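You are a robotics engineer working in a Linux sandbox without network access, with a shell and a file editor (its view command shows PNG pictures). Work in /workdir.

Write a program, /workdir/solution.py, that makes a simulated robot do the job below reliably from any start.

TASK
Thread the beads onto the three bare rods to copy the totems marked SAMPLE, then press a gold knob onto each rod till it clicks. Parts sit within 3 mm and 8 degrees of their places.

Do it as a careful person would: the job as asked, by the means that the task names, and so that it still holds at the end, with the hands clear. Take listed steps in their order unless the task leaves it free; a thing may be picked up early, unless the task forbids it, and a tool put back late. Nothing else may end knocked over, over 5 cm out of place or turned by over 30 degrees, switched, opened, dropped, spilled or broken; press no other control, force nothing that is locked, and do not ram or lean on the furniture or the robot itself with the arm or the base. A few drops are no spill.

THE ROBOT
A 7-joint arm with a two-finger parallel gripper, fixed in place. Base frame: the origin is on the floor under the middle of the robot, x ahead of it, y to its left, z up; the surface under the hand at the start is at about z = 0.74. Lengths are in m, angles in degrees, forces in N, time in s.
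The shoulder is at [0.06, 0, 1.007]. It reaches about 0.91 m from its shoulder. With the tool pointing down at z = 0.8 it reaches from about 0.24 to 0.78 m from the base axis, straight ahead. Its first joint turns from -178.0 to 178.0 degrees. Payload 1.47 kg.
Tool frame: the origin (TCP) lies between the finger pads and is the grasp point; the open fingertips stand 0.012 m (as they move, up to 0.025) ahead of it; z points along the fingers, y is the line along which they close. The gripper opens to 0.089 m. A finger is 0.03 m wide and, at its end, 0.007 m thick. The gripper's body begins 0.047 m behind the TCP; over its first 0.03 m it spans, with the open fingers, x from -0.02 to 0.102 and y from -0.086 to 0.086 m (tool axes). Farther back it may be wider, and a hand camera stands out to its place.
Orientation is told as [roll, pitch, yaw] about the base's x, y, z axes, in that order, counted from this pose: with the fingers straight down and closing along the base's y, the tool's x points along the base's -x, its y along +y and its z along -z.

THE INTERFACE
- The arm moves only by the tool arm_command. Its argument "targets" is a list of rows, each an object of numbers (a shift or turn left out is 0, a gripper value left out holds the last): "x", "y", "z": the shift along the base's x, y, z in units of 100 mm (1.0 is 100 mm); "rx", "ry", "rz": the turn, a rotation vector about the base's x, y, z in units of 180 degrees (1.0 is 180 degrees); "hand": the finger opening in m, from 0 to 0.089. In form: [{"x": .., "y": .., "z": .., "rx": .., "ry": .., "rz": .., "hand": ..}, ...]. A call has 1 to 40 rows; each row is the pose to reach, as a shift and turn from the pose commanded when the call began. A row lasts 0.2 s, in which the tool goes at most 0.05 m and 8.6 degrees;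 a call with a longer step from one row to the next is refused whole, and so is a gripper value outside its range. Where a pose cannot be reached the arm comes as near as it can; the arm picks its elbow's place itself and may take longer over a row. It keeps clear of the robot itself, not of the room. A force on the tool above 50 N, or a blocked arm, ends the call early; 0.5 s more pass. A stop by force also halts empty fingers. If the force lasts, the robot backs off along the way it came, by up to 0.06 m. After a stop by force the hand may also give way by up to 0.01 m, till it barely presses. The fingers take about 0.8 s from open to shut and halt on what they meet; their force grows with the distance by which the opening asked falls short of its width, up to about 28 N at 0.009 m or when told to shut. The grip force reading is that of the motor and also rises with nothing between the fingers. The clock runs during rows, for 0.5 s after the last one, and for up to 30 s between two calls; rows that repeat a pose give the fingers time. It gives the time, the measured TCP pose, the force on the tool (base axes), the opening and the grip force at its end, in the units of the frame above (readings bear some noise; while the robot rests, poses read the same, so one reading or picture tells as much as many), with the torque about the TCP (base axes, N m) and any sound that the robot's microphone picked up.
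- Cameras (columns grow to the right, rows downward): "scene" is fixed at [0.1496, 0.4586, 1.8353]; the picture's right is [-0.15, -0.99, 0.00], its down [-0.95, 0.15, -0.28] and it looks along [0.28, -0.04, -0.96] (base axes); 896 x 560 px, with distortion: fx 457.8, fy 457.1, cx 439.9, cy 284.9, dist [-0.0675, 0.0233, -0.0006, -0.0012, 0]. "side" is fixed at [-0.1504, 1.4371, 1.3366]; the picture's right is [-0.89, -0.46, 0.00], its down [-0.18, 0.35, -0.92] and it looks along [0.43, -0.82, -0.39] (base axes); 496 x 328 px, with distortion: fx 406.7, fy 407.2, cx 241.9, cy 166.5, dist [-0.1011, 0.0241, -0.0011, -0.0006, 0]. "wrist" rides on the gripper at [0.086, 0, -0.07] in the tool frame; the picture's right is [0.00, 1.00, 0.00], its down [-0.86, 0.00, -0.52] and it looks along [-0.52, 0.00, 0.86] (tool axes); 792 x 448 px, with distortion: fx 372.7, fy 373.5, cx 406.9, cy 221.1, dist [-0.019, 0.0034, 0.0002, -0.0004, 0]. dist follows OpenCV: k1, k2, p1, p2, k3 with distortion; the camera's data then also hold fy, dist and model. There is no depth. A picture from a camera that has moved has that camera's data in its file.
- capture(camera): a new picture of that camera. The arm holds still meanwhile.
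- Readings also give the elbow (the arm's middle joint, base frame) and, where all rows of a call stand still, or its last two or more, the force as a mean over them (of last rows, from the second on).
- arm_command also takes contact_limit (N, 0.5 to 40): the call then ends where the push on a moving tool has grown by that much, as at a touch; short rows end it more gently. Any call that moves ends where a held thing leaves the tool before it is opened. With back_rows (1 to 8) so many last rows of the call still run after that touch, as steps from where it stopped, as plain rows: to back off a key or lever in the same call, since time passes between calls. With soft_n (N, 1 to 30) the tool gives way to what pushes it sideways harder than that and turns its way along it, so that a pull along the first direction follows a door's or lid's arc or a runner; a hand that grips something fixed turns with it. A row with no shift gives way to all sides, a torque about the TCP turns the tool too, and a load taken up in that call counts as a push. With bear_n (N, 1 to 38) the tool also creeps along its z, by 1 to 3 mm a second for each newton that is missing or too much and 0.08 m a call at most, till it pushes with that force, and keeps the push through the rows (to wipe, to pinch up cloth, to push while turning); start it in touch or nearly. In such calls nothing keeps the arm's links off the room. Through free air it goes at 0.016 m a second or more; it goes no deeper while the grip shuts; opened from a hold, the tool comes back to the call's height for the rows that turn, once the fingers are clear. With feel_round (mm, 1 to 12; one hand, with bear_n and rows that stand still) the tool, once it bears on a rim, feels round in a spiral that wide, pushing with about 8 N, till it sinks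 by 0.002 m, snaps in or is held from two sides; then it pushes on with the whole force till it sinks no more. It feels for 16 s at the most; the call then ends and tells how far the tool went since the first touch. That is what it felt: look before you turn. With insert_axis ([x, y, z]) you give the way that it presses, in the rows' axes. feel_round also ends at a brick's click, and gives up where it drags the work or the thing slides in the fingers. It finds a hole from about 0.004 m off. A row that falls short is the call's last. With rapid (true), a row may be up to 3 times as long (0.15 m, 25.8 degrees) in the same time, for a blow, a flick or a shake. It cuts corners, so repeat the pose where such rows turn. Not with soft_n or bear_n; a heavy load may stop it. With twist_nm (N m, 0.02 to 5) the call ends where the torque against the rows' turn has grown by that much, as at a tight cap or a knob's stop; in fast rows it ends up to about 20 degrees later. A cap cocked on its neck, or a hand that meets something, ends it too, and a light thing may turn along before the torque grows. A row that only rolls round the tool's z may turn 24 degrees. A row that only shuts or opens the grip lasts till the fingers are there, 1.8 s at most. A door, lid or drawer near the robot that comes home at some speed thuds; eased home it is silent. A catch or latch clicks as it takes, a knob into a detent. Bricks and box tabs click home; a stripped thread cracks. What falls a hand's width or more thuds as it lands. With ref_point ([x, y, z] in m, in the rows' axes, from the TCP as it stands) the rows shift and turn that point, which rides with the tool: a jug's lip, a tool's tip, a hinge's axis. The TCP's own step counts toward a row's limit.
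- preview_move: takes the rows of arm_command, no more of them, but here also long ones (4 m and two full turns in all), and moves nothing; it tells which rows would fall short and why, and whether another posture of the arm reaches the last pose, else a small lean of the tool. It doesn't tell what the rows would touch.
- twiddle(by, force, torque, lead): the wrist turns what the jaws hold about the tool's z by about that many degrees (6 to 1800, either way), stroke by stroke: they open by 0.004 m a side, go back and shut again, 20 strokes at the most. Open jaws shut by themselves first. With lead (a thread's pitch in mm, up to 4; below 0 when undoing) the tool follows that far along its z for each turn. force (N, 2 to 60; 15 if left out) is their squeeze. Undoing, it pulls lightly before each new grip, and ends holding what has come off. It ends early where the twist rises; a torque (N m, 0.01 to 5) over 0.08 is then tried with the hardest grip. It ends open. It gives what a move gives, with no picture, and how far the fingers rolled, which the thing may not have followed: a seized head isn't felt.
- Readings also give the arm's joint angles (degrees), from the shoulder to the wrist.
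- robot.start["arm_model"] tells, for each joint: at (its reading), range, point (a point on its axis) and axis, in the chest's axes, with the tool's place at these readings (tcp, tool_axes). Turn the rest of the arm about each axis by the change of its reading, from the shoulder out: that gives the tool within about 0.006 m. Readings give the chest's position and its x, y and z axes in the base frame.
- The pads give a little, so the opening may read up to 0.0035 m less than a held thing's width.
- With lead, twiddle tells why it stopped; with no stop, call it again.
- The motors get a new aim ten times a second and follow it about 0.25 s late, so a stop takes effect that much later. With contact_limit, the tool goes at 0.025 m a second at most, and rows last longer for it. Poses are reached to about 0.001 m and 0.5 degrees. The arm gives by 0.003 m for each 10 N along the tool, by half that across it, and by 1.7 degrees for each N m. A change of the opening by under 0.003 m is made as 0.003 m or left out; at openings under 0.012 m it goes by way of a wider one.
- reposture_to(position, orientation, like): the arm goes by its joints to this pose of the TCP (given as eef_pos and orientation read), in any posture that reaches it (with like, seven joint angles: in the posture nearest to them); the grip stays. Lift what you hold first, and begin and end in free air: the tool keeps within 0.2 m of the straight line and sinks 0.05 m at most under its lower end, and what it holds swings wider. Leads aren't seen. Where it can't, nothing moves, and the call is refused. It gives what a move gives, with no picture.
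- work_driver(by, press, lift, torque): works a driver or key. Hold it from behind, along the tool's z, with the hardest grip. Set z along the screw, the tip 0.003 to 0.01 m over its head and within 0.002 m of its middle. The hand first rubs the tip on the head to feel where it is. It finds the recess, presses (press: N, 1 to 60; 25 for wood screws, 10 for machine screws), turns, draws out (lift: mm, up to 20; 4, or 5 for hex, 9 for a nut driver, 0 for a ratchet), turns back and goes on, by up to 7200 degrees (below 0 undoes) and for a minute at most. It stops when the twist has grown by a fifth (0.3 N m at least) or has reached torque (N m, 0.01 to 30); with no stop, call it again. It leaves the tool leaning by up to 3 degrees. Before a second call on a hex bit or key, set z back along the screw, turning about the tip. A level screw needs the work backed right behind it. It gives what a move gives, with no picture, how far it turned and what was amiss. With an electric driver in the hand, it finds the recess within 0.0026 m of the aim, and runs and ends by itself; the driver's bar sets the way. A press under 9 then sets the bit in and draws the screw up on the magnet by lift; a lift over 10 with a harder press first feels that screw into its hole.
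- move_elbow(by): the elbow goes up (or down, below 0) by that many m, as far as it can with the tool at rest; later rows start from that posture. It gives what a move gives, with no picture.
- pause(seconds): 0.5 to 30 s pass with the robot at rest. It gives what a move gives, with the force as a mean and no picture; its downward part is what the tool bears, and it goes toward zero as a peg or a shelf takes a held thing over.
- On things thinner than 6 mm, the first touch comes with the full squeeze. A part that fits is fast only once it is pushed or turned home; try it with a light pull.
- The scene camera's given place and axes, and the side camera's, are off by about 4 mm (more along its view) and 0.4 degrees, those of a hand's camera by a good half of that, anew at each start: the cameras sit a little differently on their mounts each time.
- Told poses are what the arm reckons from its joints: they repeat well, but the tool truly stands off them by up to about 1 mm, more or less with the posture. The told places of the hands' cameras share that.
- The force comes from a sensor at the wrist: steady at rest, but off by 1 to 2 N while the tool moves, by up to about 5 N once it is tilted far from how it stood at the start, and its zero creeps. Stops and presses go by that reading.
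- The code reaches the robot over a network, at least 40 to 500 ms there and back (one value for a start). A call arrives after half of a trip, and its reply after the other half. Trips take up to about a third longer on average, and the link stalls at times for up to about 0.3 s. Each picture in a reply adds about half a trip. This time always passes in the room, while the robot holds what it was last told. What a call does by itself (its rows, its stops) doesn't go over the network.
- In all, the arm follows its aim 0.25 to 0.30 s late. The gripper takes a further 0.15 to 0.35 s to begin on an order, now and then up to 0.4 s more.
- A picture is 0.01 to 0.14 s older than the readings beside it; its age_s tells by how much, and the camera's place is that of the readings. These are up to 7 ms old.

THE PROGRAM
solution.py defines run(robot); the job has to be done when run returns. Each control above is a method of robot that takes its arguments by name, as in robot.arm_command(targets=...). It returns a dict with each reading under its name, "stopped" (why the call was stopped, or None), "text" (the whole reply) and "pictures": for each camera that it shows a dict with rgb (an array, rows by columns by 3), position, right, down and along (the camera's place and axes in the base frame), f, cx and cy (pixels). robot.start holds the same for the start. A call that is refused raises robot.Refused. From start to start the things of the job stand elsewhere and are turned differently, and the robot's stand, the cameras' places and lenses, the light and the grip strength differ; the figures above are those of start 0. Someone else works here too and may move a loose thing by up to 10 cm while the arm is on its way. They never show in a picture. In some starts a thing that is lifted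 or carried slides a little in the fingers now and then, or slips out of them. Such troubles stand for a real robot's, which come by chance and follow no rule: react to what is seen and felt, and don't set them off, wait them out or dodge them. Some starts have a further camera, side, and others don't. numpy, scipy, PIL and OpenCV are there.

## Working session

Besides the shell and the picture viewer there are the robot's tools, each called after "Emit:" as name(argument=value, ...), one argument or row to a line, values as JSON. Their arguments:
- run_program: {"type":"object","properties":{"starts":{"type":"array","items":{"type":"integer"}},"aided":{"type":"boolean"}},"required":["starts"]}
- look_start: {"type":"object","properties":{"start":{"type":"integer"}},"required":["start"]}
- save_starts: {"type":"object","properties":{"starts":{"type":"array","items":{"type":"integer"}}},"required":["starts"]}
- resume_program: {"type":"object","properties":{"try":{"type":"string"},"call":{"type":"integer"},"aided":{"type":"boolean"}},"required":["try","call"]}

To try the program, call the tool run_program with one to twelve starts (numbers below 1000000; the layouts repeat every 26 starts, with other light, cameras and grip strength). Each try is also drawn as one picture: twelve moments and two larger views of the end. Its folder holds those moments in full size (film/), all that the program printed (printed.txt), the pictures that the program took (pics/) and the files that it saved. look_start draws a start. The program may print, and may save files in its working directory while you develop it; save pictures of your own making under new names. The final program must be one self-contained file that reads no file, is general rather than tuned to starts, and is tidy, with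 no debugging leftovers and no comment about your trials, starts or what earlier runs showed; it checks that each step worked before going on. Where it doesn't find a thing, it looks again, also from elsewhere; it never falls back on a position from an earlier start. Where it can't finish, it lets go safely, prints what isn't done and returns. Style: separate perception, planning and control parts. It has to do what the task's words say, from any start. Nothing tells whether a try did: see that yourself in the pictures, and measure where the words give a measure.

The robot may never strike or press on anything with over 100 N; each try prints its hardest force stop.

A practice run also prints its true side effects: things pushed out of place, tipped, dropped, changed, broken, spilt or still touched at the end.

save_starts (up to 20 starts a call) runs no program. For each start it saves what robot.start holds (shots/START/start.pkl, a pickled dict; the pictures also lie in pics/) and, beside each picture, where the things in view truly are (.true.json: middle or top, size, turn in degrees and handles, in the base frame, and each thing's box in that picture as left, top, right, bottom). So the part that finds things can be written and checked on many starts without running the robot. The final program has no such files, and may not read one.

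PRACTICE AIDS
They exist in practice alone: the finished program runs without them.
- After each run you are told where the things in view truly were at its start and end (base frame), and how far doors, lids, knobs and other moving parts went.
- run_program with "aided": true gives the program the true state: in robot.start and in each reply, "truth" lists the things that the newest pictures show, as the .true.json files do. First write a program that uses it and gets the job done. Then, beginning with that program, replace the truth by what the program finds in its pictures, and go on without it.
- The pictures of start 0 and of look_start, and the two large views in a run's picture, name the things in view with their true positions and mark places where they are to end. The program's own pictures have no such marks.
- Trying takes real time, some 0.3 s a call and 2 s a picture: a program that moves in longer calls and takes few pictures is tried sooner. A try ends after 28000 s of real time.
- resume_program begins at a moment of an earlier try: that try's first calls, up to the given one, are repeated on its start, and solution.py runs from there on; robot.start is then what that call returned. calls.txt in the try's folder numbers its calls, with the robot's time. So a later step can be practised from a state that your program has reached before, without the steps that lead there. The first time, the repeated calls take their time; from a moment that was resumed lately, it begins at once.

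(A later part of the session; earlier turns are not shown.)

View /workdir/tmp/m0.png

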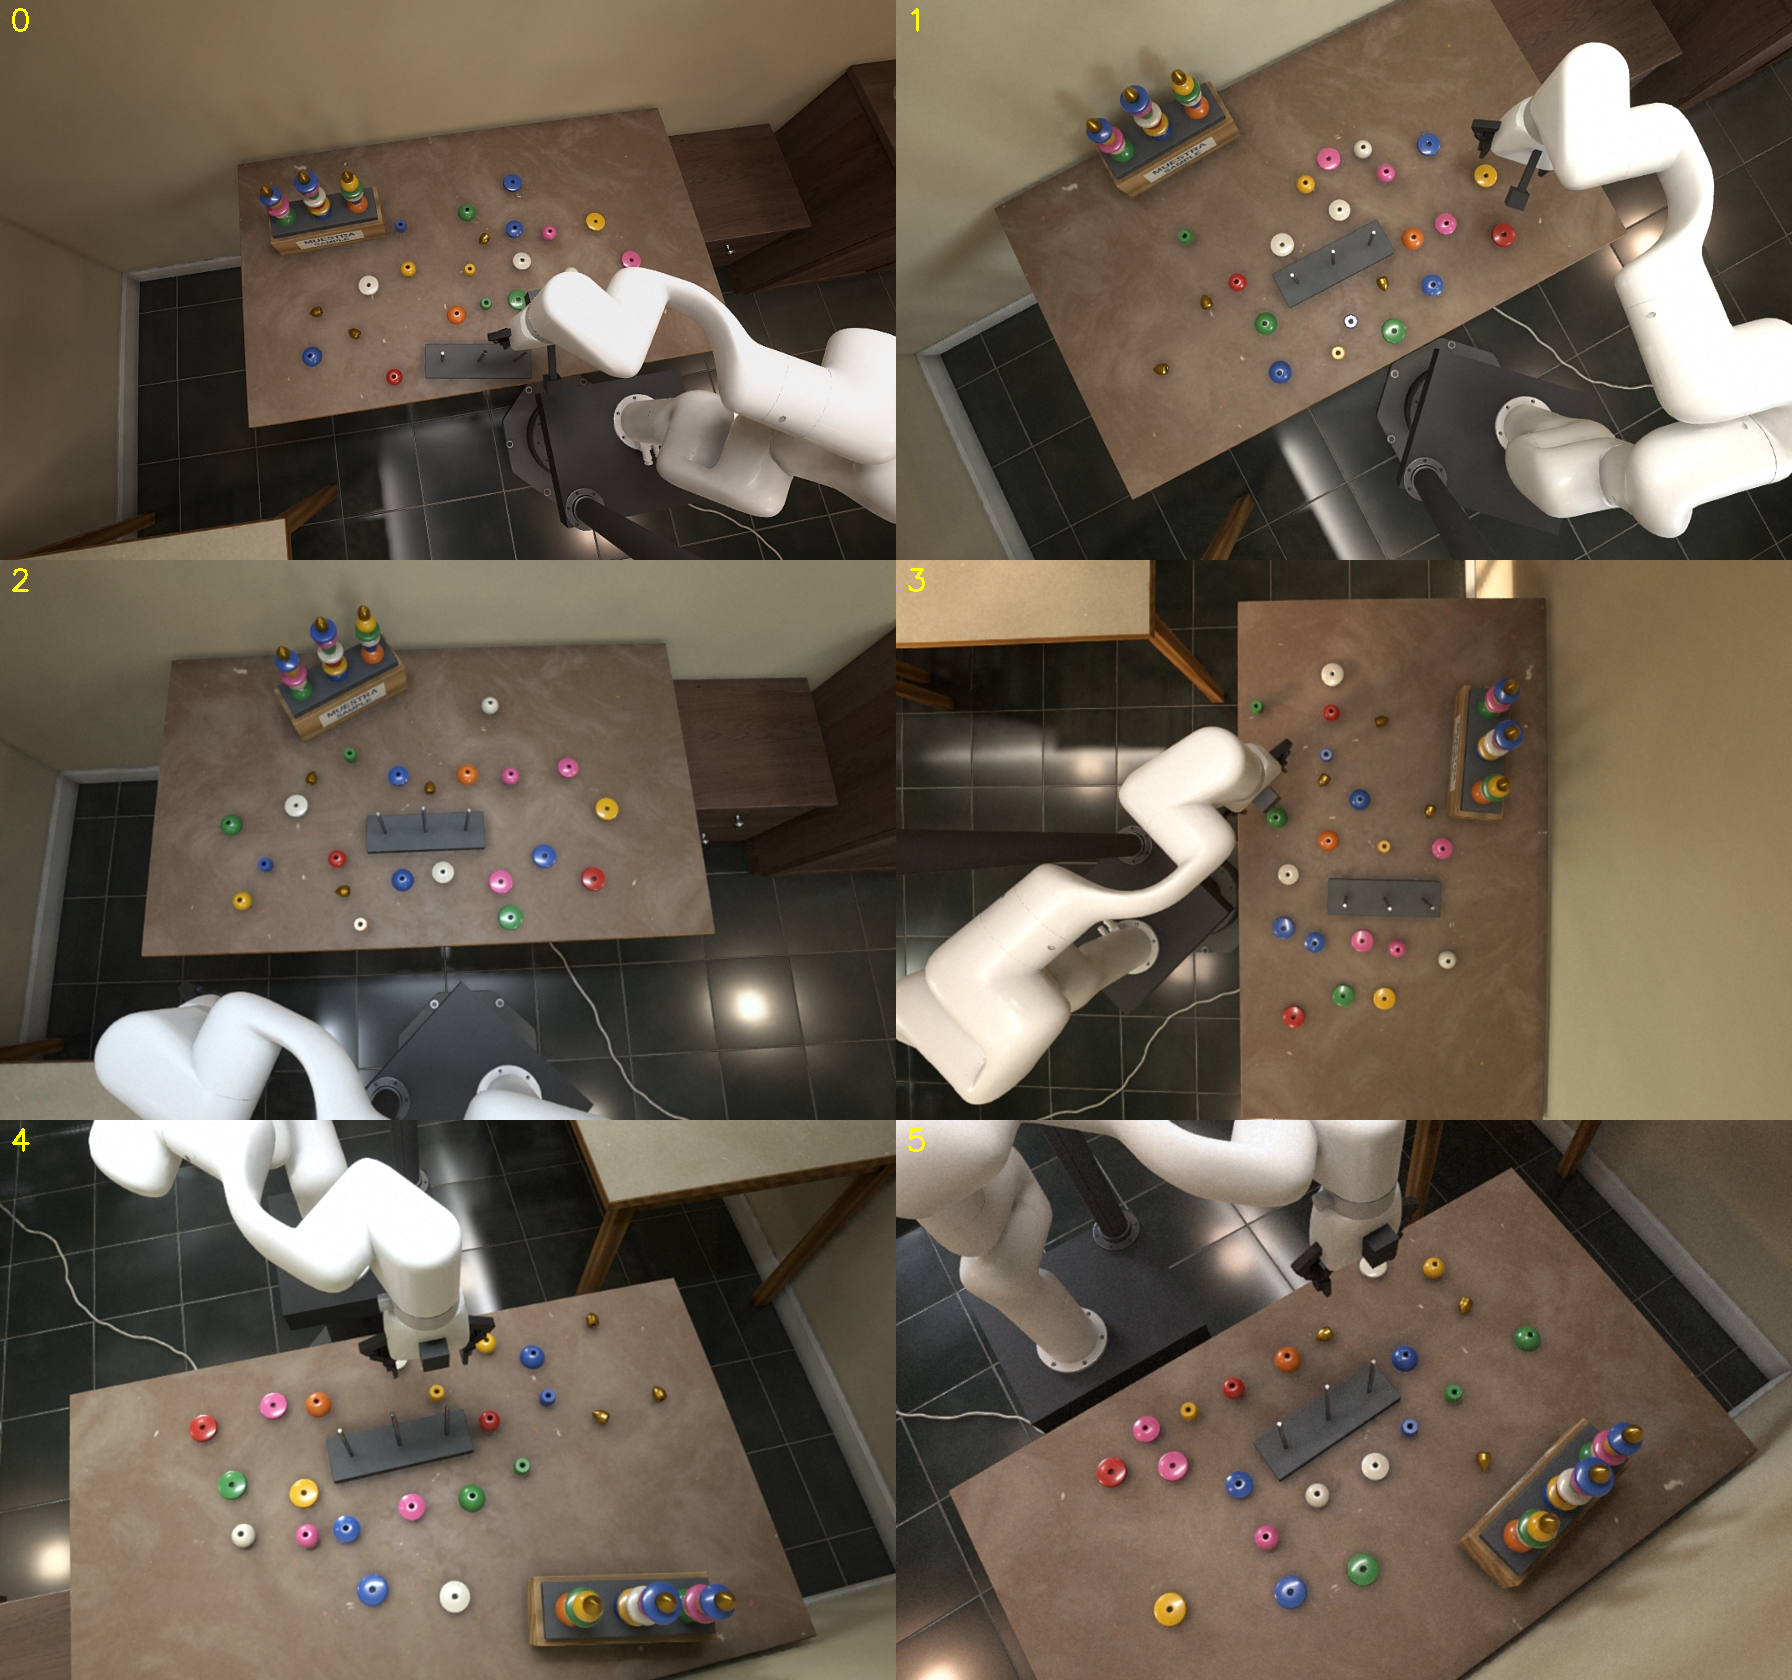

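View /workdir/tmp/m6.png

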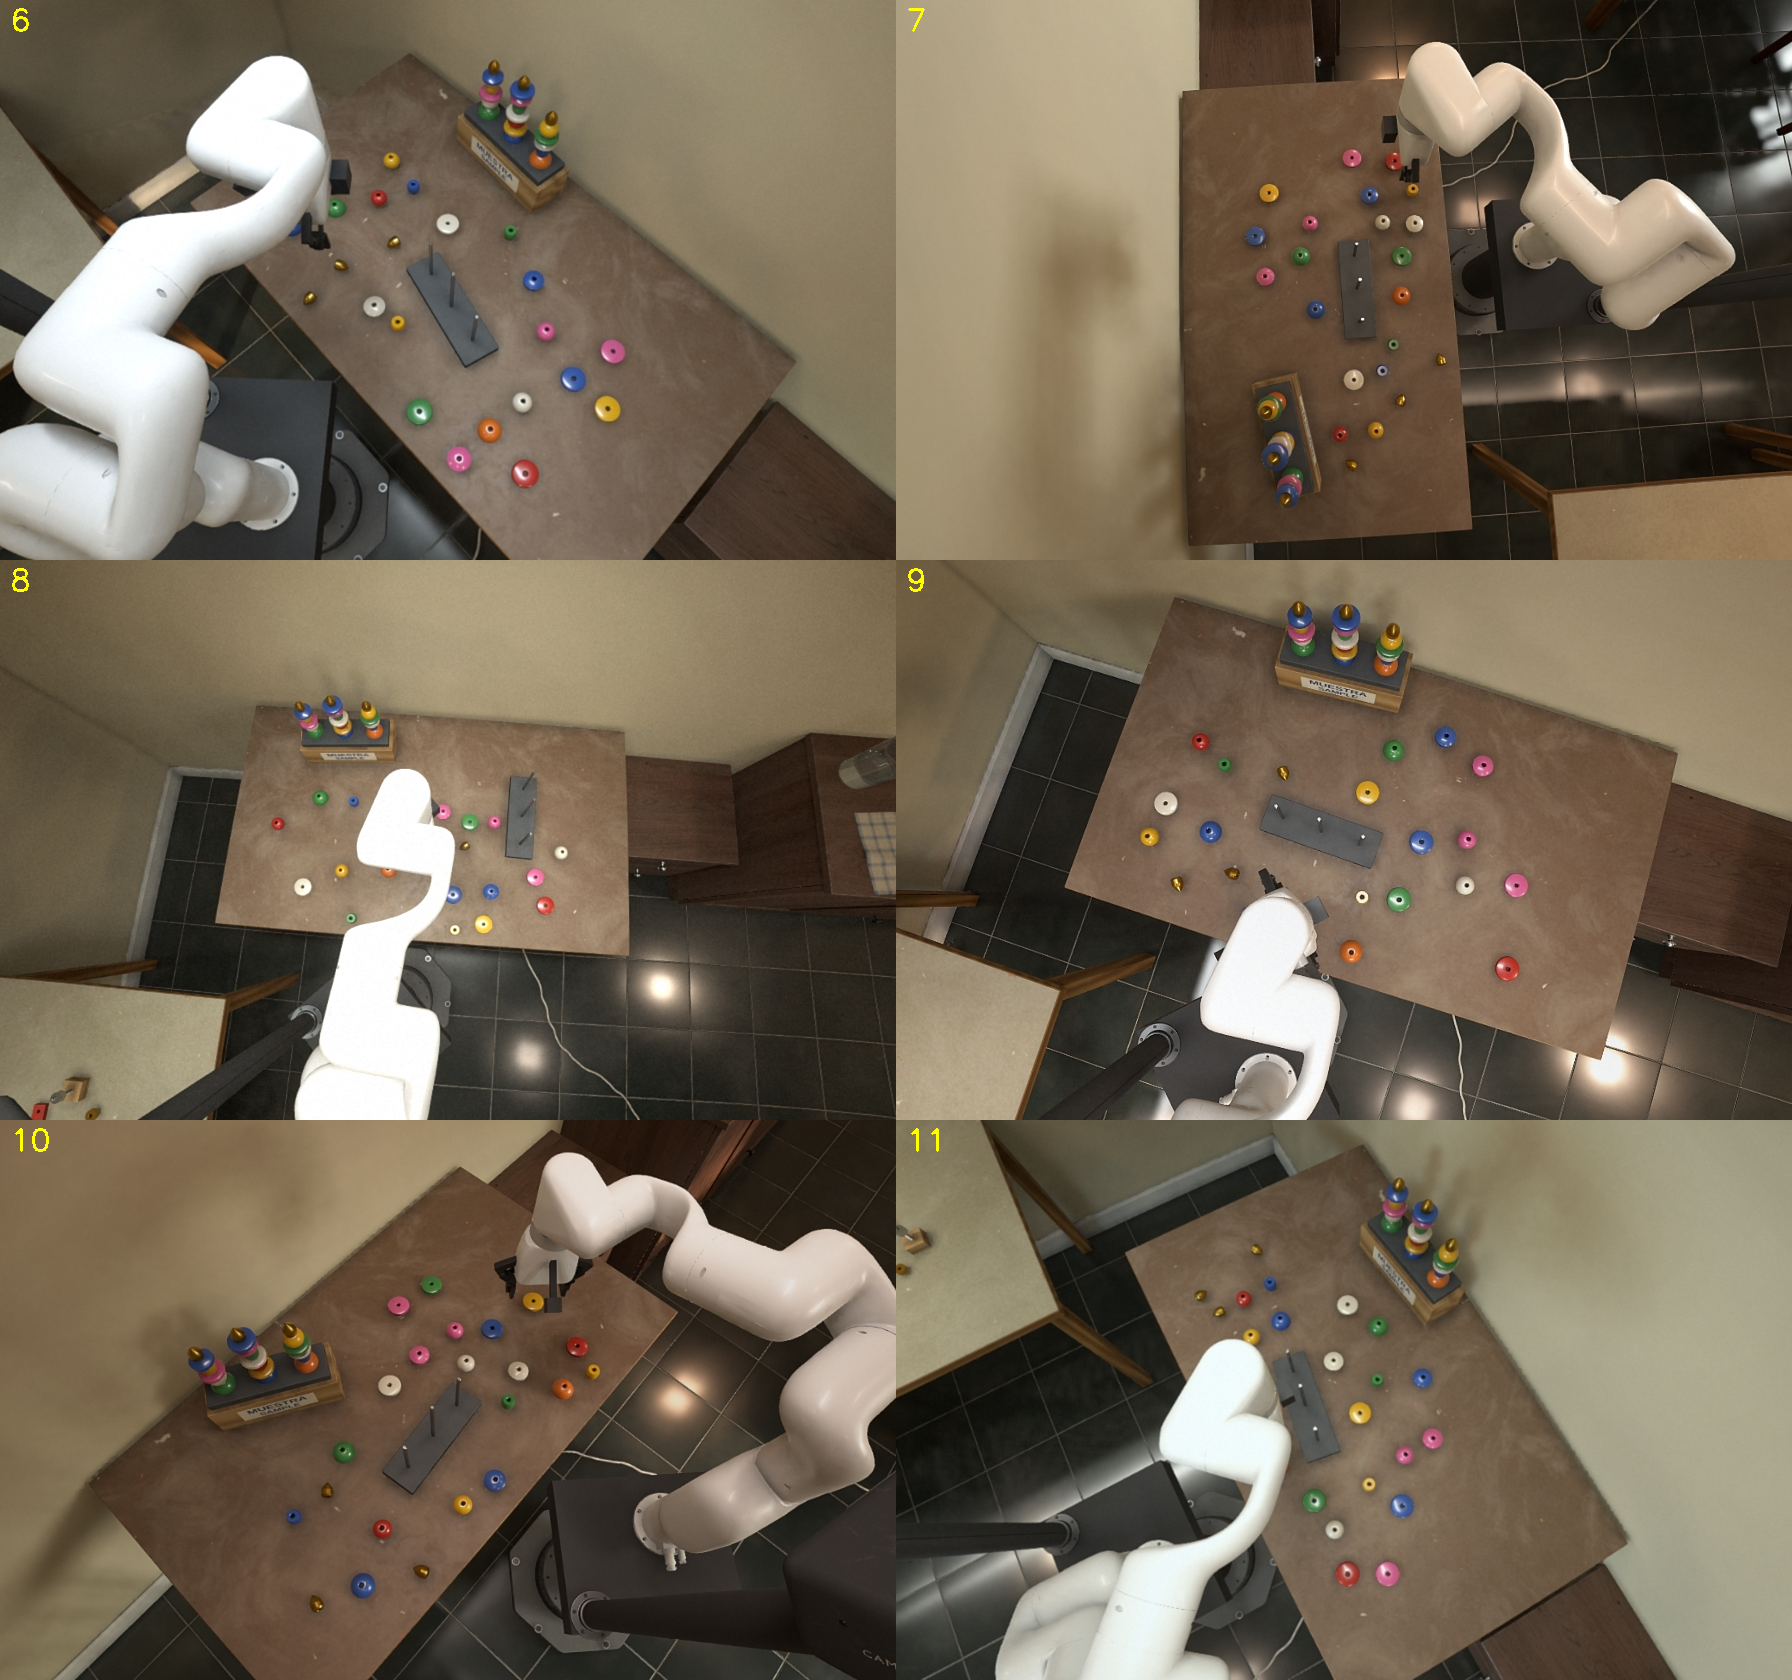

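View /workdir/tmp/m12.png

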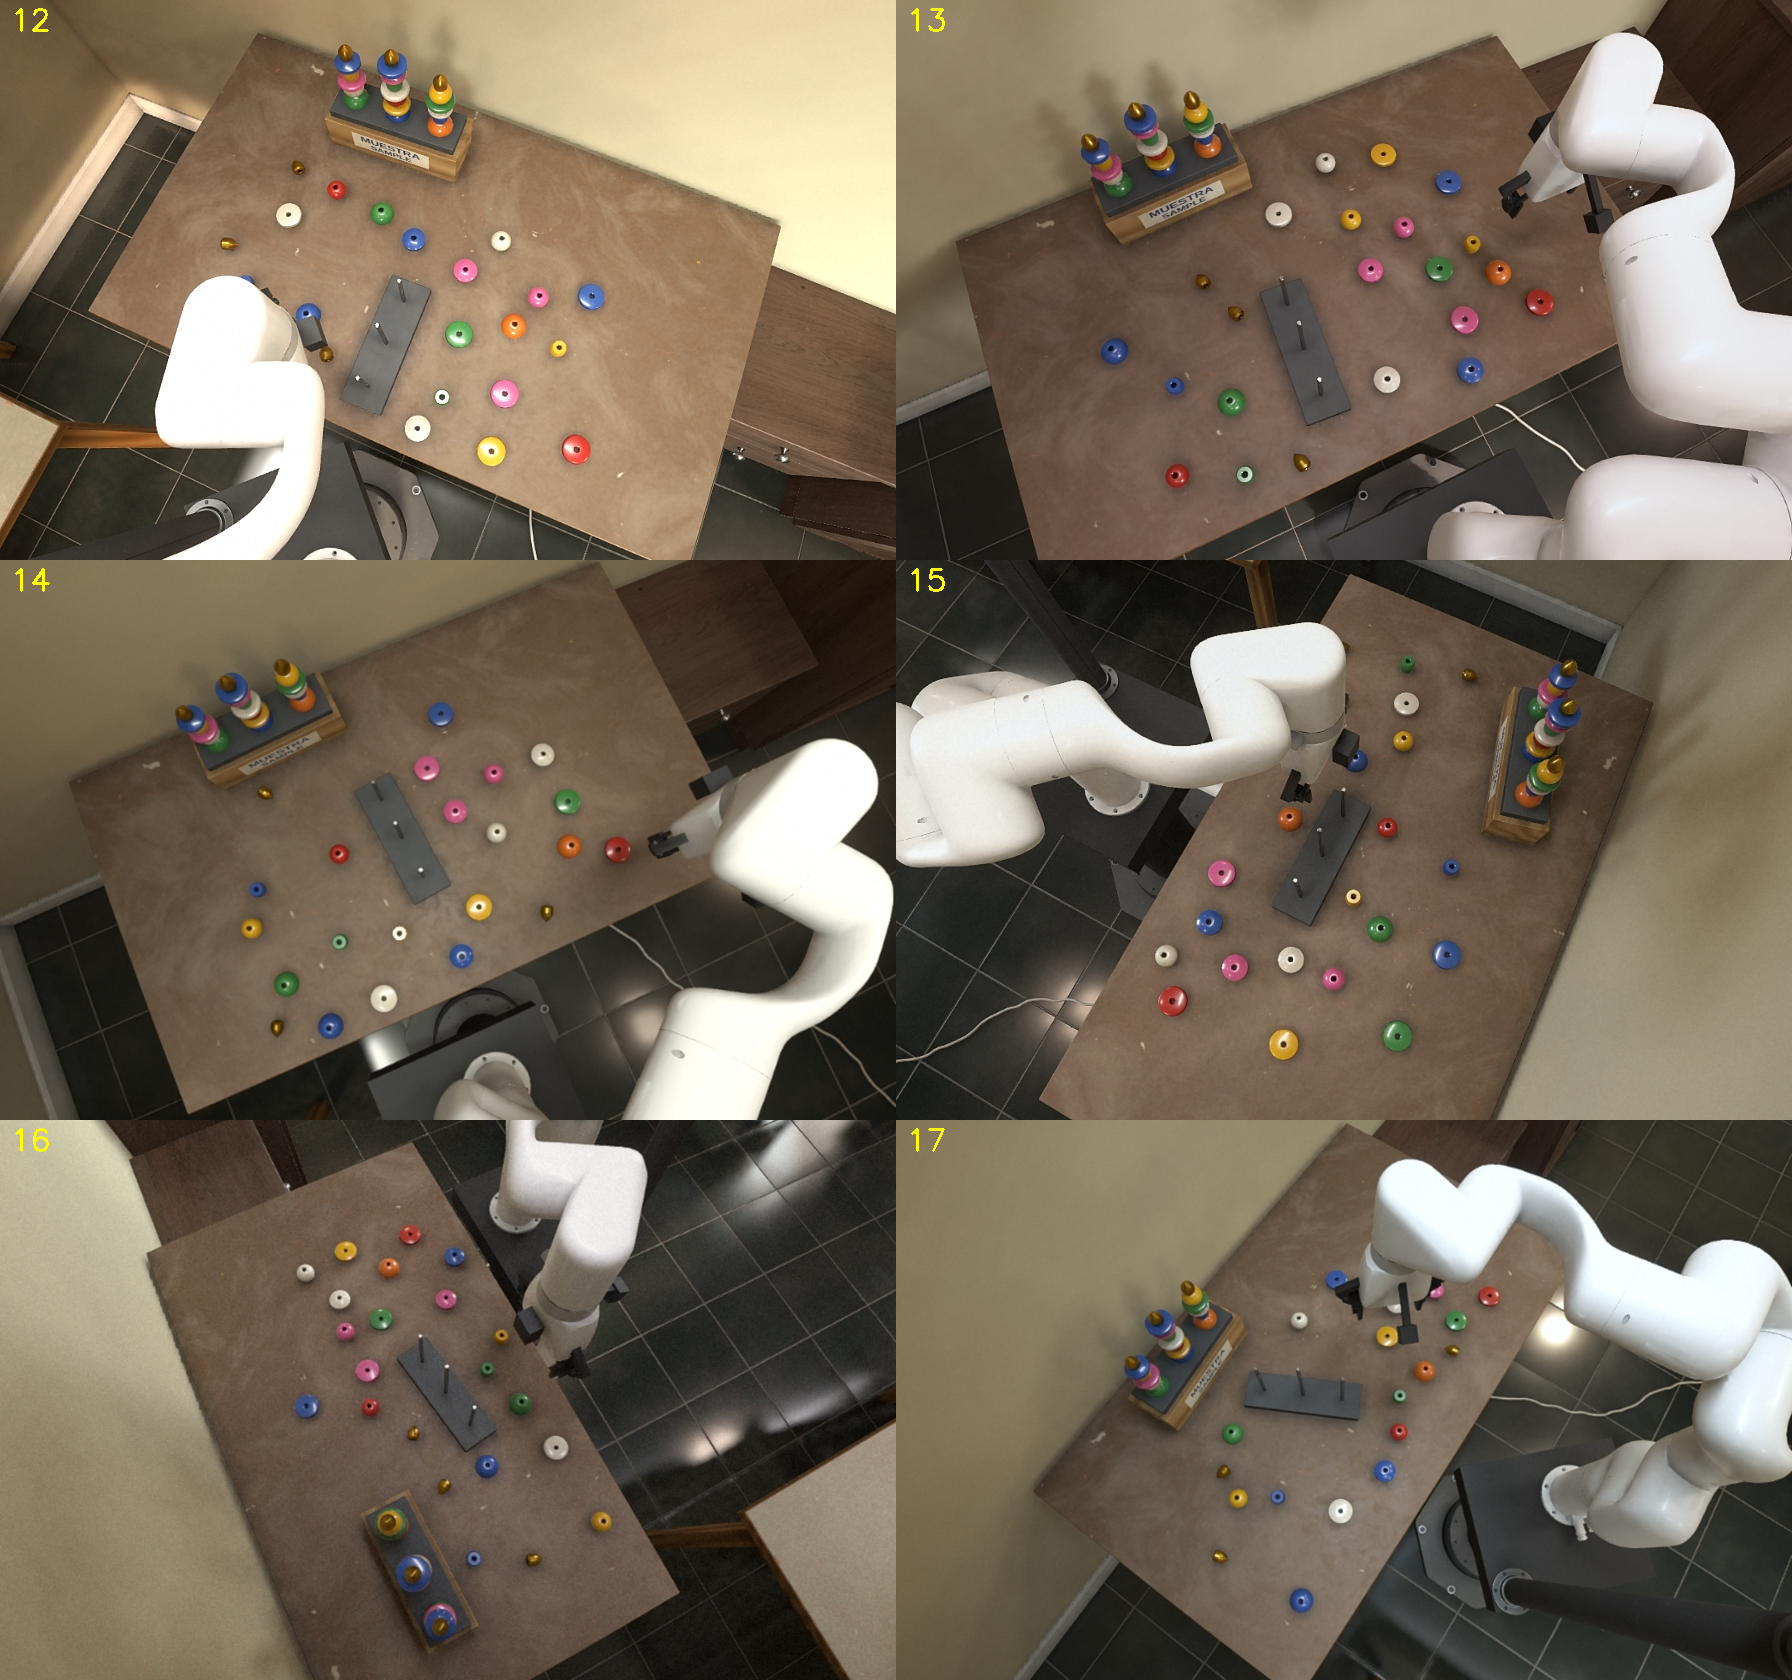

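View /workdir/tmp/m18.png

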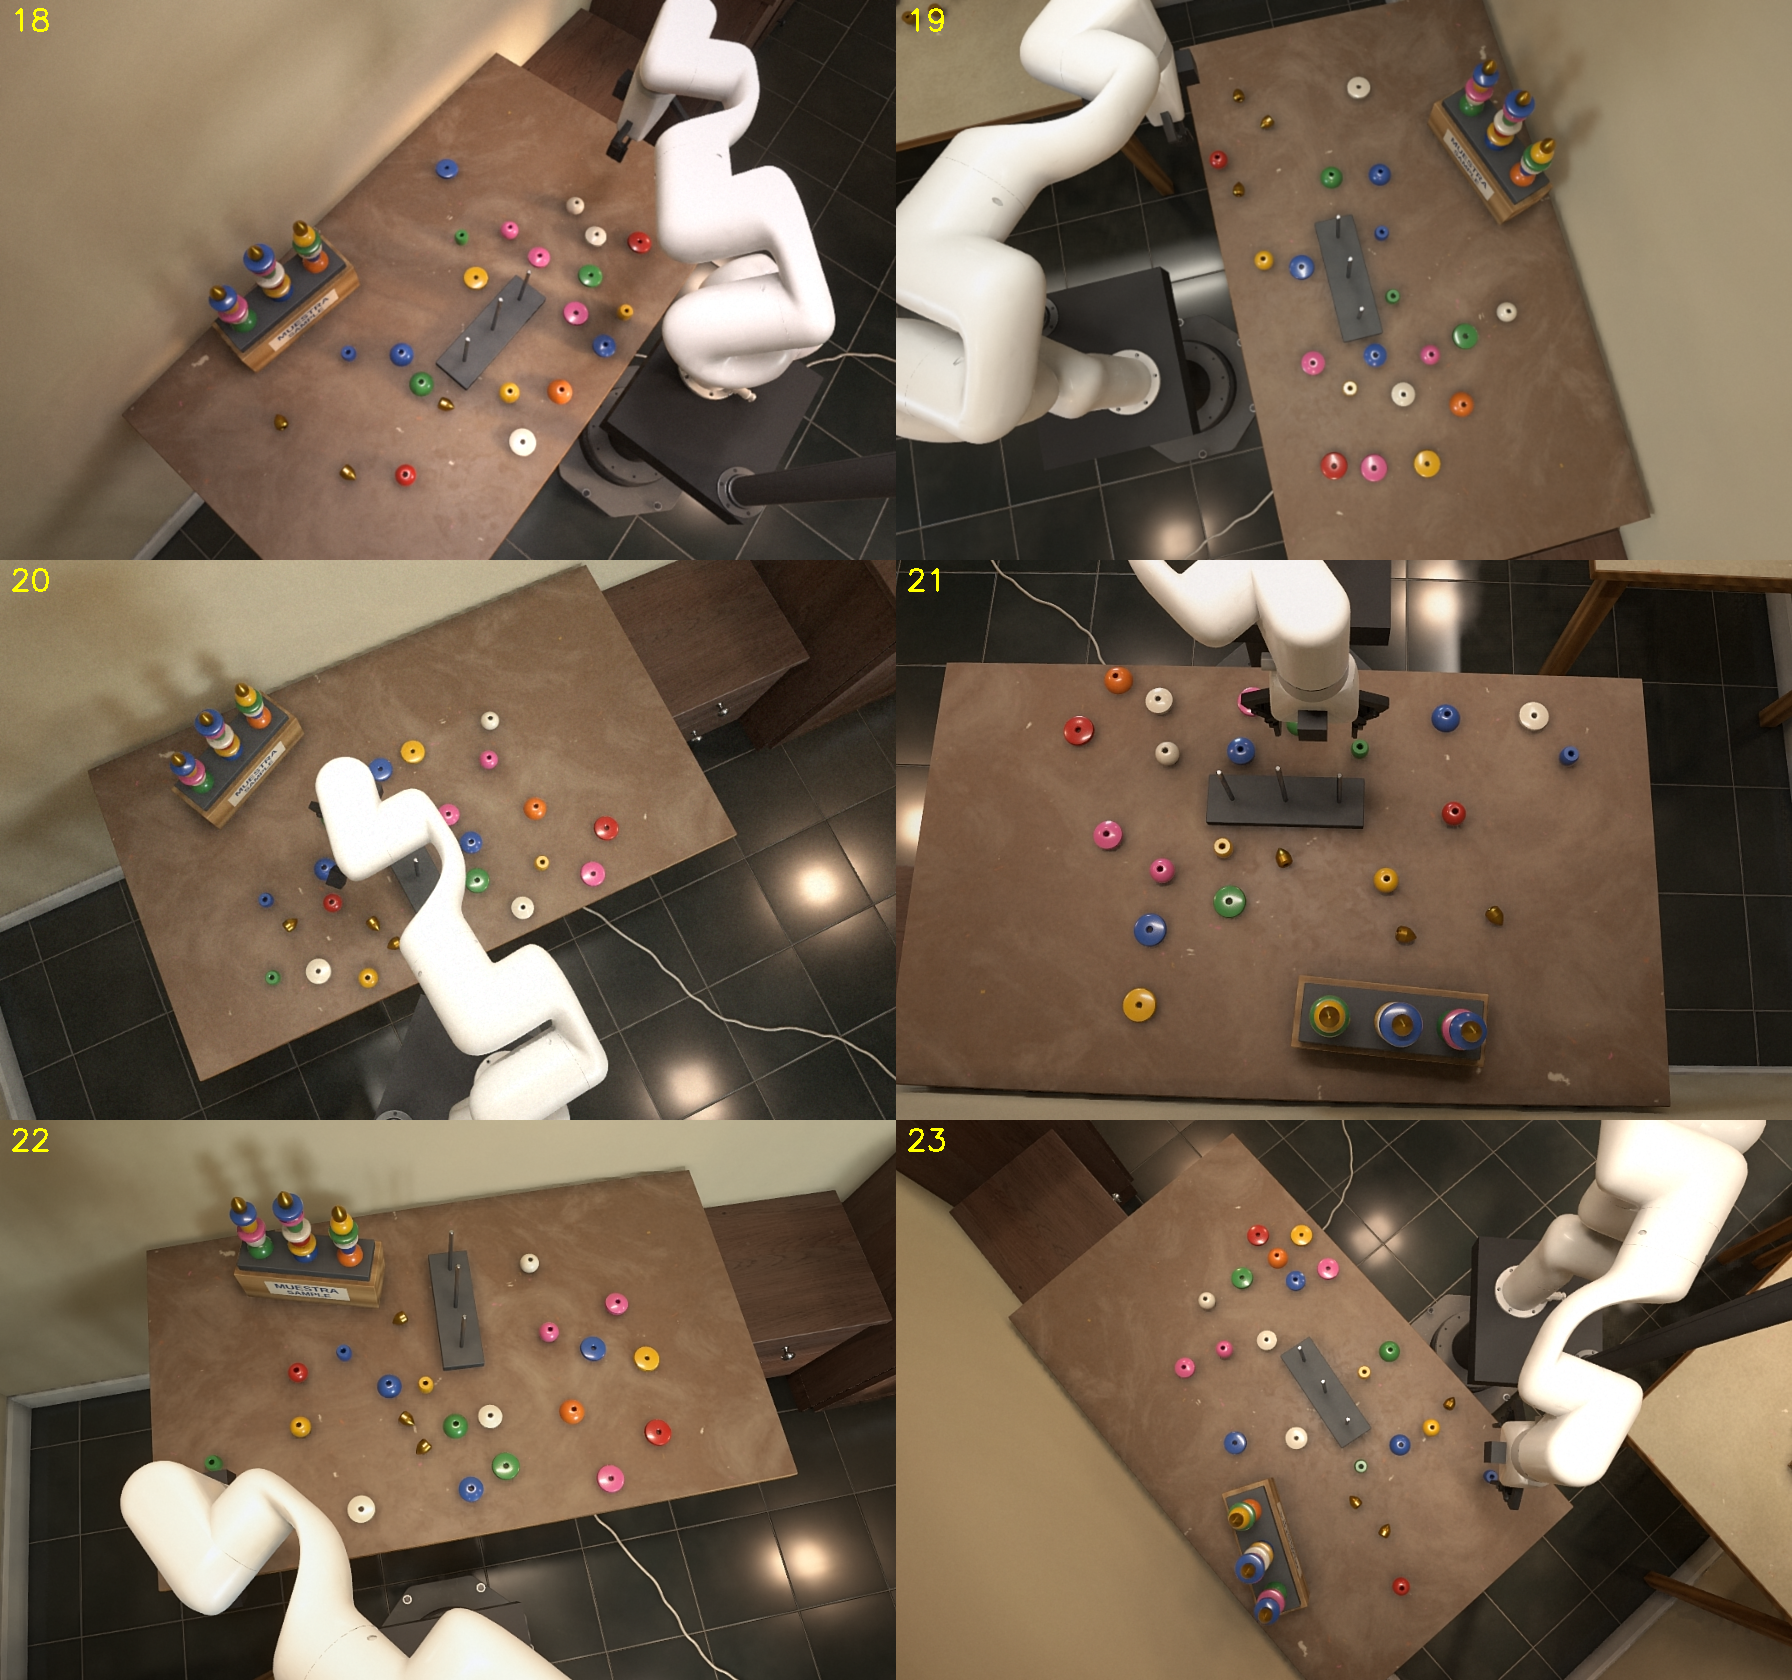

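```bash
cd /workdir; mkdir -p dev; cat > dev/base.py <<'E'
import numpy as np, cv2, pickle, time
from scipy.spatial.transform import Rotation as Rot
R0=np.diag([-1.,1,-1])
def Rz(a): return Rot.from_euler('z',a,degrees=True).as_matrix()
def Ry(a): return Rot.from_euler('y',a,degrees=True).as_matrix()
def toolR(yaw,tilt=0): return Rz(yaw)@Ry(tilt)@R0
def readR(r): return Rot.from_euler('xyz',r['orientation'],degrees=True).as_matrix()@R0
class Cam:
    def __init__(s,p):
        s.p=np.array(p['position'],float); s.R=np.array([p['right'],p['down'],p['along']],float)
        s.K=np.array([[p['f'],0,p['cx']],[0,p.get('fy',p['f']),p['cy']],[0,0,1]]); s.d=np.array(p.get('dist',[0]*5),float); s.rgb=p.get('rgb')
    def ray(s,uv):
        n=cv2.undistortPoints(np.array(uv,float).reshape(-1,1,2),s.K,s.d).reshape(-1,2)
        d=np.c_[n,np.ones(len(n))]@s.R
        return d/np.linalg.norm(d,axis=1,keepdims=True)
    def onz(s,uv,z):
        d=s.ray(uv); return s.p+d*((z-s.p[2])/d[:,2:3])
    def proj(s,P):
        c=(np.array(P,float).reshape(-1,3)-s.p)@s.R.T
        return cv2.projectPoints(c,np.zeros(3),np.zeros(3),s.K,s.d)[0].reshape(-1,2)
class Arm:
    def __init__(s,robot):
        s.r=robot; s.last=robot.start; s.p=np.array(s.last['eef_pos']); s.R=readR(s.last); s.n=0
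    def go(s,p,R=None,hand=None,step=0.04,hold=1,via=None,**kw):
        R=s.R if R is None else R; p=np.array(p,float)
        rv=Rot.from_matrix(R@s.R.T).as_rotvec()
        n=max(1,int(np.ceil(max(np.linalg.norm(p-s.p)/step,np.degrees(np.linalg.norm(rv))/8))))
        rows=[]
        for i in list(range(1,n+1))+[n]*hold:
            d=(p-s.p)*i/n*10; w=rv*i/n/np.pi
            row=dict(x=d[0],y=d[1],z=d[2],rx=w[0],ry=w[1],rz=w[2])
            if hand is not None: row['hand']=hand
            rows.append({k:float(v) for k,v in row.items()})
        t=time.time()
        r=s.r.arm_command(targets=rows,**kw); s.last=r
        print('go',np.round(p,4),'->',r['eef_pos'],r['orientation'],r['joint angles'],'F',r['ft_force'],'w',r['gripper_width'],'clk',r['clock'],r['stopped'],list(r.get('pictures',{})),round(time.time()-t,2))
        if r['stopped']:
            print(r['text']); s.p=np.array(r['eef_pos']); s.R=readR(r)
        else: s.p=p; s.R=R
        return r
    def jump(s,p,R,like=None):
        o=Rot.from_matrix(R@R0.T).as_euler('xyz',degrees=True)
        kw={} if like is None else dict(like=[float(x) for x in like])
        r=s.r.reposture_to(position=[float(x) for x in p],orientation=[float(x) for x in o],**kw); s.last=r
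        print('jump',np.round(p,4),'->',r['eef_pos'],r['orientation'],r['joint angles'],'clk',r['clock'],r['stopped'])
        s.p=np.array(p,float); s.R=R
        return r
    def snap(s,cam='wrist',name=None):
        t=time.time()
        r=s.r.capture(camera=cam); s.n+=1
        pickle.dump(dict(r),open(f'snap_{s.n:03d}_{name or cam}.pkl','wb'))
        print('snap',s.n,name,round(time.time()-t,2),r['clock'])
        return Cam(r['pictures'][cam])
E
python3 - <<'E'
import sys; sys.path.insert(0,'/workdir/dev')
from base import *
st=pickle.load(open('/workdir/shots/0/start.pkl','rb'))
c=Cam(st['pictures']['scene'])
print(c.onz([[284,218],[320,211],[358,205]],0.82))
print(c.onz([[317,312],[354,333],[485,238]],0.75))
print(c.onz([[442,353],[482,356]],0.90))
E
```

```text
[[0.66688614 0.76143214 0.82      ]
 [0.67143179 0.6727664  0.82      ]
 [0.67271691 0.57929613 0.82      ]]
[[0.43901799 0.71650282 0.75      ]
 [0.3736834  0.63236692 0.75      ]
 [0.56637812 0.27721548 0.75      ]]
[[0.27391318 0.43481621 0.9       ]
 [0.25514717 0.3551264  0.9       ]]
```

```bash
cd /workdir; cat dev/base.py > solution.py; cat >> solution.py <<'E'

def run(robot):
    a=Arm(robot)
    print([m for m in dir(robot) if not m.startswith('_')])
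    print(robot.start.get('truth'))
    r=a.go([0.35,0.4,1.05]); print(r['text']); print({k:v for k,v in r.items() if k not in('pictures','text')})
    a.go([0.48,0.62,1.02],toolR(10,-30)); a.snap(name='sample')
    a.go([0.52,0.62,0.97],toolR(10,-45)); a.snap(name='sample2')
    a.go([0.45,0.62,1.0],toolR(0,0))
    a.go([0.439,0.7165,0.80],toolR(0,0)); a.snap(name='knob1')
    a.go([0.439,0.7165,0.80],toolR(-90,0)); a.snap(name='knob1b')
    a.go([0.3737,0.632,0.80],toolR(-90,0)); a.snap(name='knob2b')
    a.go([0.3737,0.632,0.80],toolR(-180,0)); a.snap(name='knob2c')
    a.go([0.3737,0.632,0.80],toolR(-90,0))
    a.go([0.3737,0.632,0.80],toolR(0,0)); a.snap(name='knob2')
    a.go([0.3737,0.632,1.0],toolR(0,0))
    a.go([0.259,0.347,0.96],toolR(0,0)); a.snap(name='rods')
    a.go([0.259,0.347,0.96],toolR(-90,0)); a.snap(name='rods')
    a.go([0.259,0.347,0.96],toolR(-180,0)); a.snap(name='rods')
    a.go([0.484,0.329,0.96],toolR(-180,0)); a.snap(name='beads')
    a.go([0.484,0.329,0.82],toolR(-180,0)); a.snap(name='beads')
    a.snap('scene')
    print(robot.preview_move(targets=[dict(x=5.0,z=1.0)]))
E
```

```text
(no output)
```

Emit:
run_program(
  starts=[0],
  aided=true,
)

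```text
start 0: the program crashed; ended at 5 s after 3 calls; force stops 0; side effects: none; picture: runs/004_start0/film.png
truly, at the start (base frame, m): totem base middle [0.259, 0.347, 0.829], turned 81.0 degrees; green bell bead middle [0.644, 0.306, 0.752], turned -106.0 degrees; white ball bead middle [0.432, 0.081, 0.756], turned -72.0 degrees; pink disc bead middle [0.447, -0.084, 0.746], turned -81.0 degrees; yellow barrel bead middle [0.484, 0.329, 0.754], turned -8.0 degrees; blue diamond bead middle [0.575, 0.196, 0.752], turned 24.0 degrees; blue bell bead middle [0.333, 0.736, 0.752], turned -78.0 degrees; yellow disc bead middle [0.565, -0.019, 0.746], turned -13.0 degrees; red ball bead middle [0.254, 0.547, 0.756], turned -101.0 degrees; white disc bead middle [0.486, 0.581, 0.746], turned 5.0 degrees; green barrel bead middle [0.393, 0.305, 0.754], turned -90.0 degrees; pink diamond bead middle [0.267, 0.04, 0.752], turned -62.0 degrees; blue disc bead middle [0.709, 0.171, 0.746], turned 121.0 degrees; orange bell bead middle [0.379, 0.379, 0.752], turned 54.0 degrees; blue barrel bead middle [0.627, 0.481, 0.754], turned 74.0 degrees; white diamond bead middle [0.487, 0.195, 0.752], turned -71.0 degrees
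truly, at the end (base frame, m): totem base middle [0.259, 0.347, 0.829], turned 81.0 degrees; green bell bead middle [0.644, 0.306, 0.752], turned -106.0 degrees; white ball bead middle [0.432, 0.081, 0.756], turned -72.0 degrees; pink disc bead middle [0.447, -0.084, 0.746], turned -81.0 degrees; yellow barrel bead middle [0.484, 0.329, 0.754], turned -8.0 degrees; blue diamond bead middle [0.575, 0.196, 0.752], turned 24.0 degrees; blue bell bead middle [0.333, 0.736, 0.752], turned -78.0 degrees; yellow disc bead middle [0.565, -0.019, 0.746], turned -13.0 degrees; red ball bead middle [0.254, 0.547, 0.756], turned -101.0 degrees; white disc bead middle [0.486, 0.581, 0.746], turned 5.0 degrees; green barrel bead middle [0.393, 0.305, 0.754], turned -90.0 degrees; pink diamond bead middle [0.267, 0.04, 0.752], turned -62.0 degrees; blue disc bead middle [0.709, 0.171, 0.746], turned 121.0 degrees; orange bell bead middle [0.379, 0.379, 0.752], turned 54.0 degrees; blue barrel bead middle [0.627, 0.481, 0.754], turned 74.0 degrees; white diamond bead middle [0.487, 0.195, 0.752], turned -71.0 degrees
el bead', 'centre': [0.484, 0.329, 0.754], 'size': [0.03, 0.03, 0.028], 'yaw': -8.0, 'tilt': 0, 'foot_top_z': [0.74, 0.768]}, {'name': 'blue diamond bead', 'centre': [0.575, 0.196, 0.752], 'size': [0.045, 0.045, 0.024], 'yaw': 24.0, 'tilt': 0, 'foot_top_z': [0.74, 0.764]}, {'name': 'blue bell bead', 'centre': [0.333, 0.736, 0.752], 'size': [0.048, 0.048, 0.024], 'yaw': -78.0, 'tilt': 0, 'foot_top_z': [0.74, 0.764]}, {'name': 'yellow disc bead', 'centre': [0.565, -0.019, 0.746], 'size': [0.052, 0.052, 0.012], 'yaw': -13.0, 'tilt': 0, 'foot_top_z': [0.74, 0.752]}, {'name': 'red ball bead', 'centre': [0.254, 0.547, 0.756], 'size': [0.039, 0.039, 0.032], 'yaw': -101.0, 'tilt':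 0, 'foot_top_z': [0.74, 0.772]}, {'name': 'white disc bead', 'centre': [0.486, 0.581, 0.746], 'size': [0.052, 0.052, 0.012], 'yaw': 5.0, 'tilt': 0, 'foot_top_z': [0.74, 0.752]}, {'name': 'green barrel bead', 'centre': [0.393, 0.305, 0.754], 'size': [0.03, 0.03, 0.028], 'yaw': -90.0, 'tilt': 0, 'foot_top_z': [0.74, 0.768]}, {'name': 'pink diamond bead', 'centre': [0.267, 0.04, 0.752], 'size': [0.045, 0.045, 0.024], 'yaw': -62.0, 'tilt': 0, 'foot_top_z': [0.74, 0.764]}, {'name': 'blue disc bead', 'centre': [0.709, 0.171, 0.746], 'size': [0.052, 0.052, 0.012], 'yaw': 121.0, 'tilt': 0, 'foot_top_z': [0.74, 0.752]}, {'name': 'orange bell bead', 'centre': [0.379, 0.379, 0.752], 'size': [0.048, 0.048, 0.024], 'yaw': 54.0, 'tilt': 0, 'foot_top_z': [0.74, 0.764]}, {'name': 'blue barrel bead', 'centre': [0.627, 0.481, 0.754], 'size': [0.03, 0.03, 0.028], 'yaw': 74.0, 'tilt': 0, 'foot_top_z': [0.74, 0.768]}, {'name': 'white diamond bead', 'centre': [0.487, 0.195, 0.752], 'size': [0.045, 0.045, 0.024], 'yaw': -71.0, 'tilt': 0, 'foot_top_z': [0.74, 0.764]}]}
go [0.48 0.62 1.02] -> [0.4799, 0.6197, 1.0198] [0.2, -29.9, 9.9] [62.1, 46.1, 0.5, 49.8, -25.7, 66.9, -120.9] F [-0.1, 0.2, 0.2] w 0.0888 clk 4.2 None [] 2.29
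Traceback (most recent call last):
  File "solution.py", line 60, in run
    a.go([0.48,0.62,1.02],toolR(10,-30)); a.snap(name='sample')
                                          ~~~~~~^^^^^^^^^^^^^^^
  File "solution.py", line 52, in snap
    print('snap',s.n,name,round(time.time()-t,2),r['clock'])
                                                 ~^^^^^^^^^
KeyError: 'clock'
```

```bash
cd /workdir; ls runs/004_start0 runs/004_start0/*/; cut -c1-900 runs/004_start0/printed.txt | head -30; cat runs/004_start0/calls.txt | cut -c1-300; sed -i "s/round(time.time()-t,2),r\['clock'\])/round(time.time()-t,2),[k for k in r])/" dev/base.py solution.py; sed -i "/robot.start.get('truth')/d" solution.py
```

```text
runs/004_start0:
calls.txt
film
film.png
pics
printed.txt
snap_001_sample.pkl
solution.py

runs/004_start0/film/:
00_0s.png
01_0s.png
02_0s.png
03_0s.png
04_0s.png
05_0s.png
06_5s.png
07_5s.png
08_5s.png
09_5s.png
10_5s.png
11_5s.png

runs/004_start0/pics/:
000_scene.json
000_scene.png
000_side.json
000_side.png
000_wrist.json
000_wrist.png
003_wrist.json
003_wrist.png
['Refused', 'start']
[{'name': 'totem base', 'centre': [0.259, 0.347, 0.829], 'size': [0.25, 0.08, 0.178], 'yaw': 81.0, 'tilt': 0, 'foot_top_z': [0.74, 0.918]}, {'name': 'green bell bead', 'centre': [0.644, 0.306, 0.752], 'size': [0.048, 0.048, 0.024], 'yaw': -106.0, 'tilt': 0, 'foot_top_z': [0.74, 0.764]}, {'name': 'white ball bead', 'centre': [0.432, 0.081, 0.756], 'size': [0.039, 0.039, 0.032], 'yaw': -72.0, 'tilt': 0, 'foot_top_z': [0.74, 0.772]}, {'name': 'pink disc bead', 'centre': [0.447, -0.084, 0.746], 'size': [0.052, 0.052, 0.012], 'yaw': -81.0, 'tilt': 0, 'foot_top_z': [0.74, 0.752]}, {'name': 'yellow barrel bead', 'centre': [0.484, 0.329, 0.754], 'size': [0.03, 0.03, 0.028], 'yaw': -8.0, 'tilt':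 0, 'foot_top_z': [0.74, 0.768]}, {'name': 'blue diamond bead', 'centre': [0.575, 0.196, 0.752], 'size': [0.045, 0.045, 0.024], 'yaw': 24.0, 'tilt': 0, 'foot_top_z': [0.74, 0.764]}, {'name': 'blue bell bea
go [0.35 0.4  1.05] -> [0.3506, 0.4001, 1.05] [0.0, 0.0, 0.0] [52.9, 2.9, 1.1, 99.9, -0.1, 77.3, -125.9] F [-0.2, 0.0, 0.0] w 0.0888 clk 1.7 None [] 1.96
clock: 1.7
eef_pos: [0.3506, 0.4001, 1.05]
orientation: [0.0, 0.0, 0.0]
ft_force: [-0.2, 0.0, 0.0]
torque: [0.0, -0.03, -0.01]
gripper_width: 0.0888
grip_force: 0.2
joint angles: [52.9, 2.9, 1.1, 99.9, -0.1, 77.3, -125.9]
elbow: [0.1002, 0.0539, 1.297]
joints allow a turn about the tool's z of: [300.0, -50.0]
chest position: [-0.0, -0.0, 1.007]
chest axes: [[1.0, 0.0, 0.0], [0.0, 1.0, 0.0], [0.0, 0.0, 1.0]]
{'stopped': None, 'clock': 1.7, 'eef_pos': [0.3506, 0.4001, 1.05], 'orientation': [0.0, 0.0, 0.0], 'ft_force': [-0.2, 0.0, 0.0], 'torque': [0.0, -0.03, -0.01], 'gripper_width': 0.0888, 'grip_force': 0.2, 'joint angles': [52.9, 2.9, 1.1, 99.9, -0.1, 77.3, -125.9], 'elbow': [0.1002, 0.0539, 1.297], "joints allow a turn about the tool's z of": [300.0, -50.0], 'chest position': [-0.0, -0.0, 1.007], 'chest axes': [[1.0, 0.0, 0.0], [0.0, 1.0, 0.0], [0.0, 0.0, 1.0]], 'truth': [{'name': 'totem base', 'centre': [0.259, 0.347, 0.829], 'size': [0.25, 0.08, 0.178], 'yaw': 81.0, 'tilt': 0, 'foot_top_z': [0.74, 0.918]}, {'name': 'green bell bead', 'centre': [0.644, 0.306, 0.752], 'size': [0.048, 0.048, 0.024], 'yaw': -106.0, 'tilt': 0, 'foot_top_z': [0.74, 0.764]}, {'name': 'white ball bead', 'centre': [0.432, 0.081, 0.756], 'size': [0.039, 0.039, 0.032], 'yaw': -72.0, 'tilt': 0, 'foot_top_z': [0.74, 
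go [0.48 0.62 1.02] -> [0.4799, 0.6197, 1.0198] [0.2, -29.9, 9.9] [62.1, 46.1, 0.5, 49.8, -25.7, 66.9, -120.9] F [-0.1, 0.2, 0.2] w 0.0888 clk 4.2 None [] 2.29
Traceback (most recent call last):
  File "solution.py", line 60, in run
    a.go([0.48,0.62,1.02],toolR(10,-30)); a.snap(name='sample')
                                          ~~~~~~^^^^^^^^^^^^^^^
  File "solution.py", line 52, in snap
    print('snap',s.n,name,round(time.time()-t,2),r['clock'])
                                                 ~^^^^^^^^^
KeyError: 'clock'
1 1.7 s arm_command
2 4.2 s arm_command
3 4.5 s capture
```

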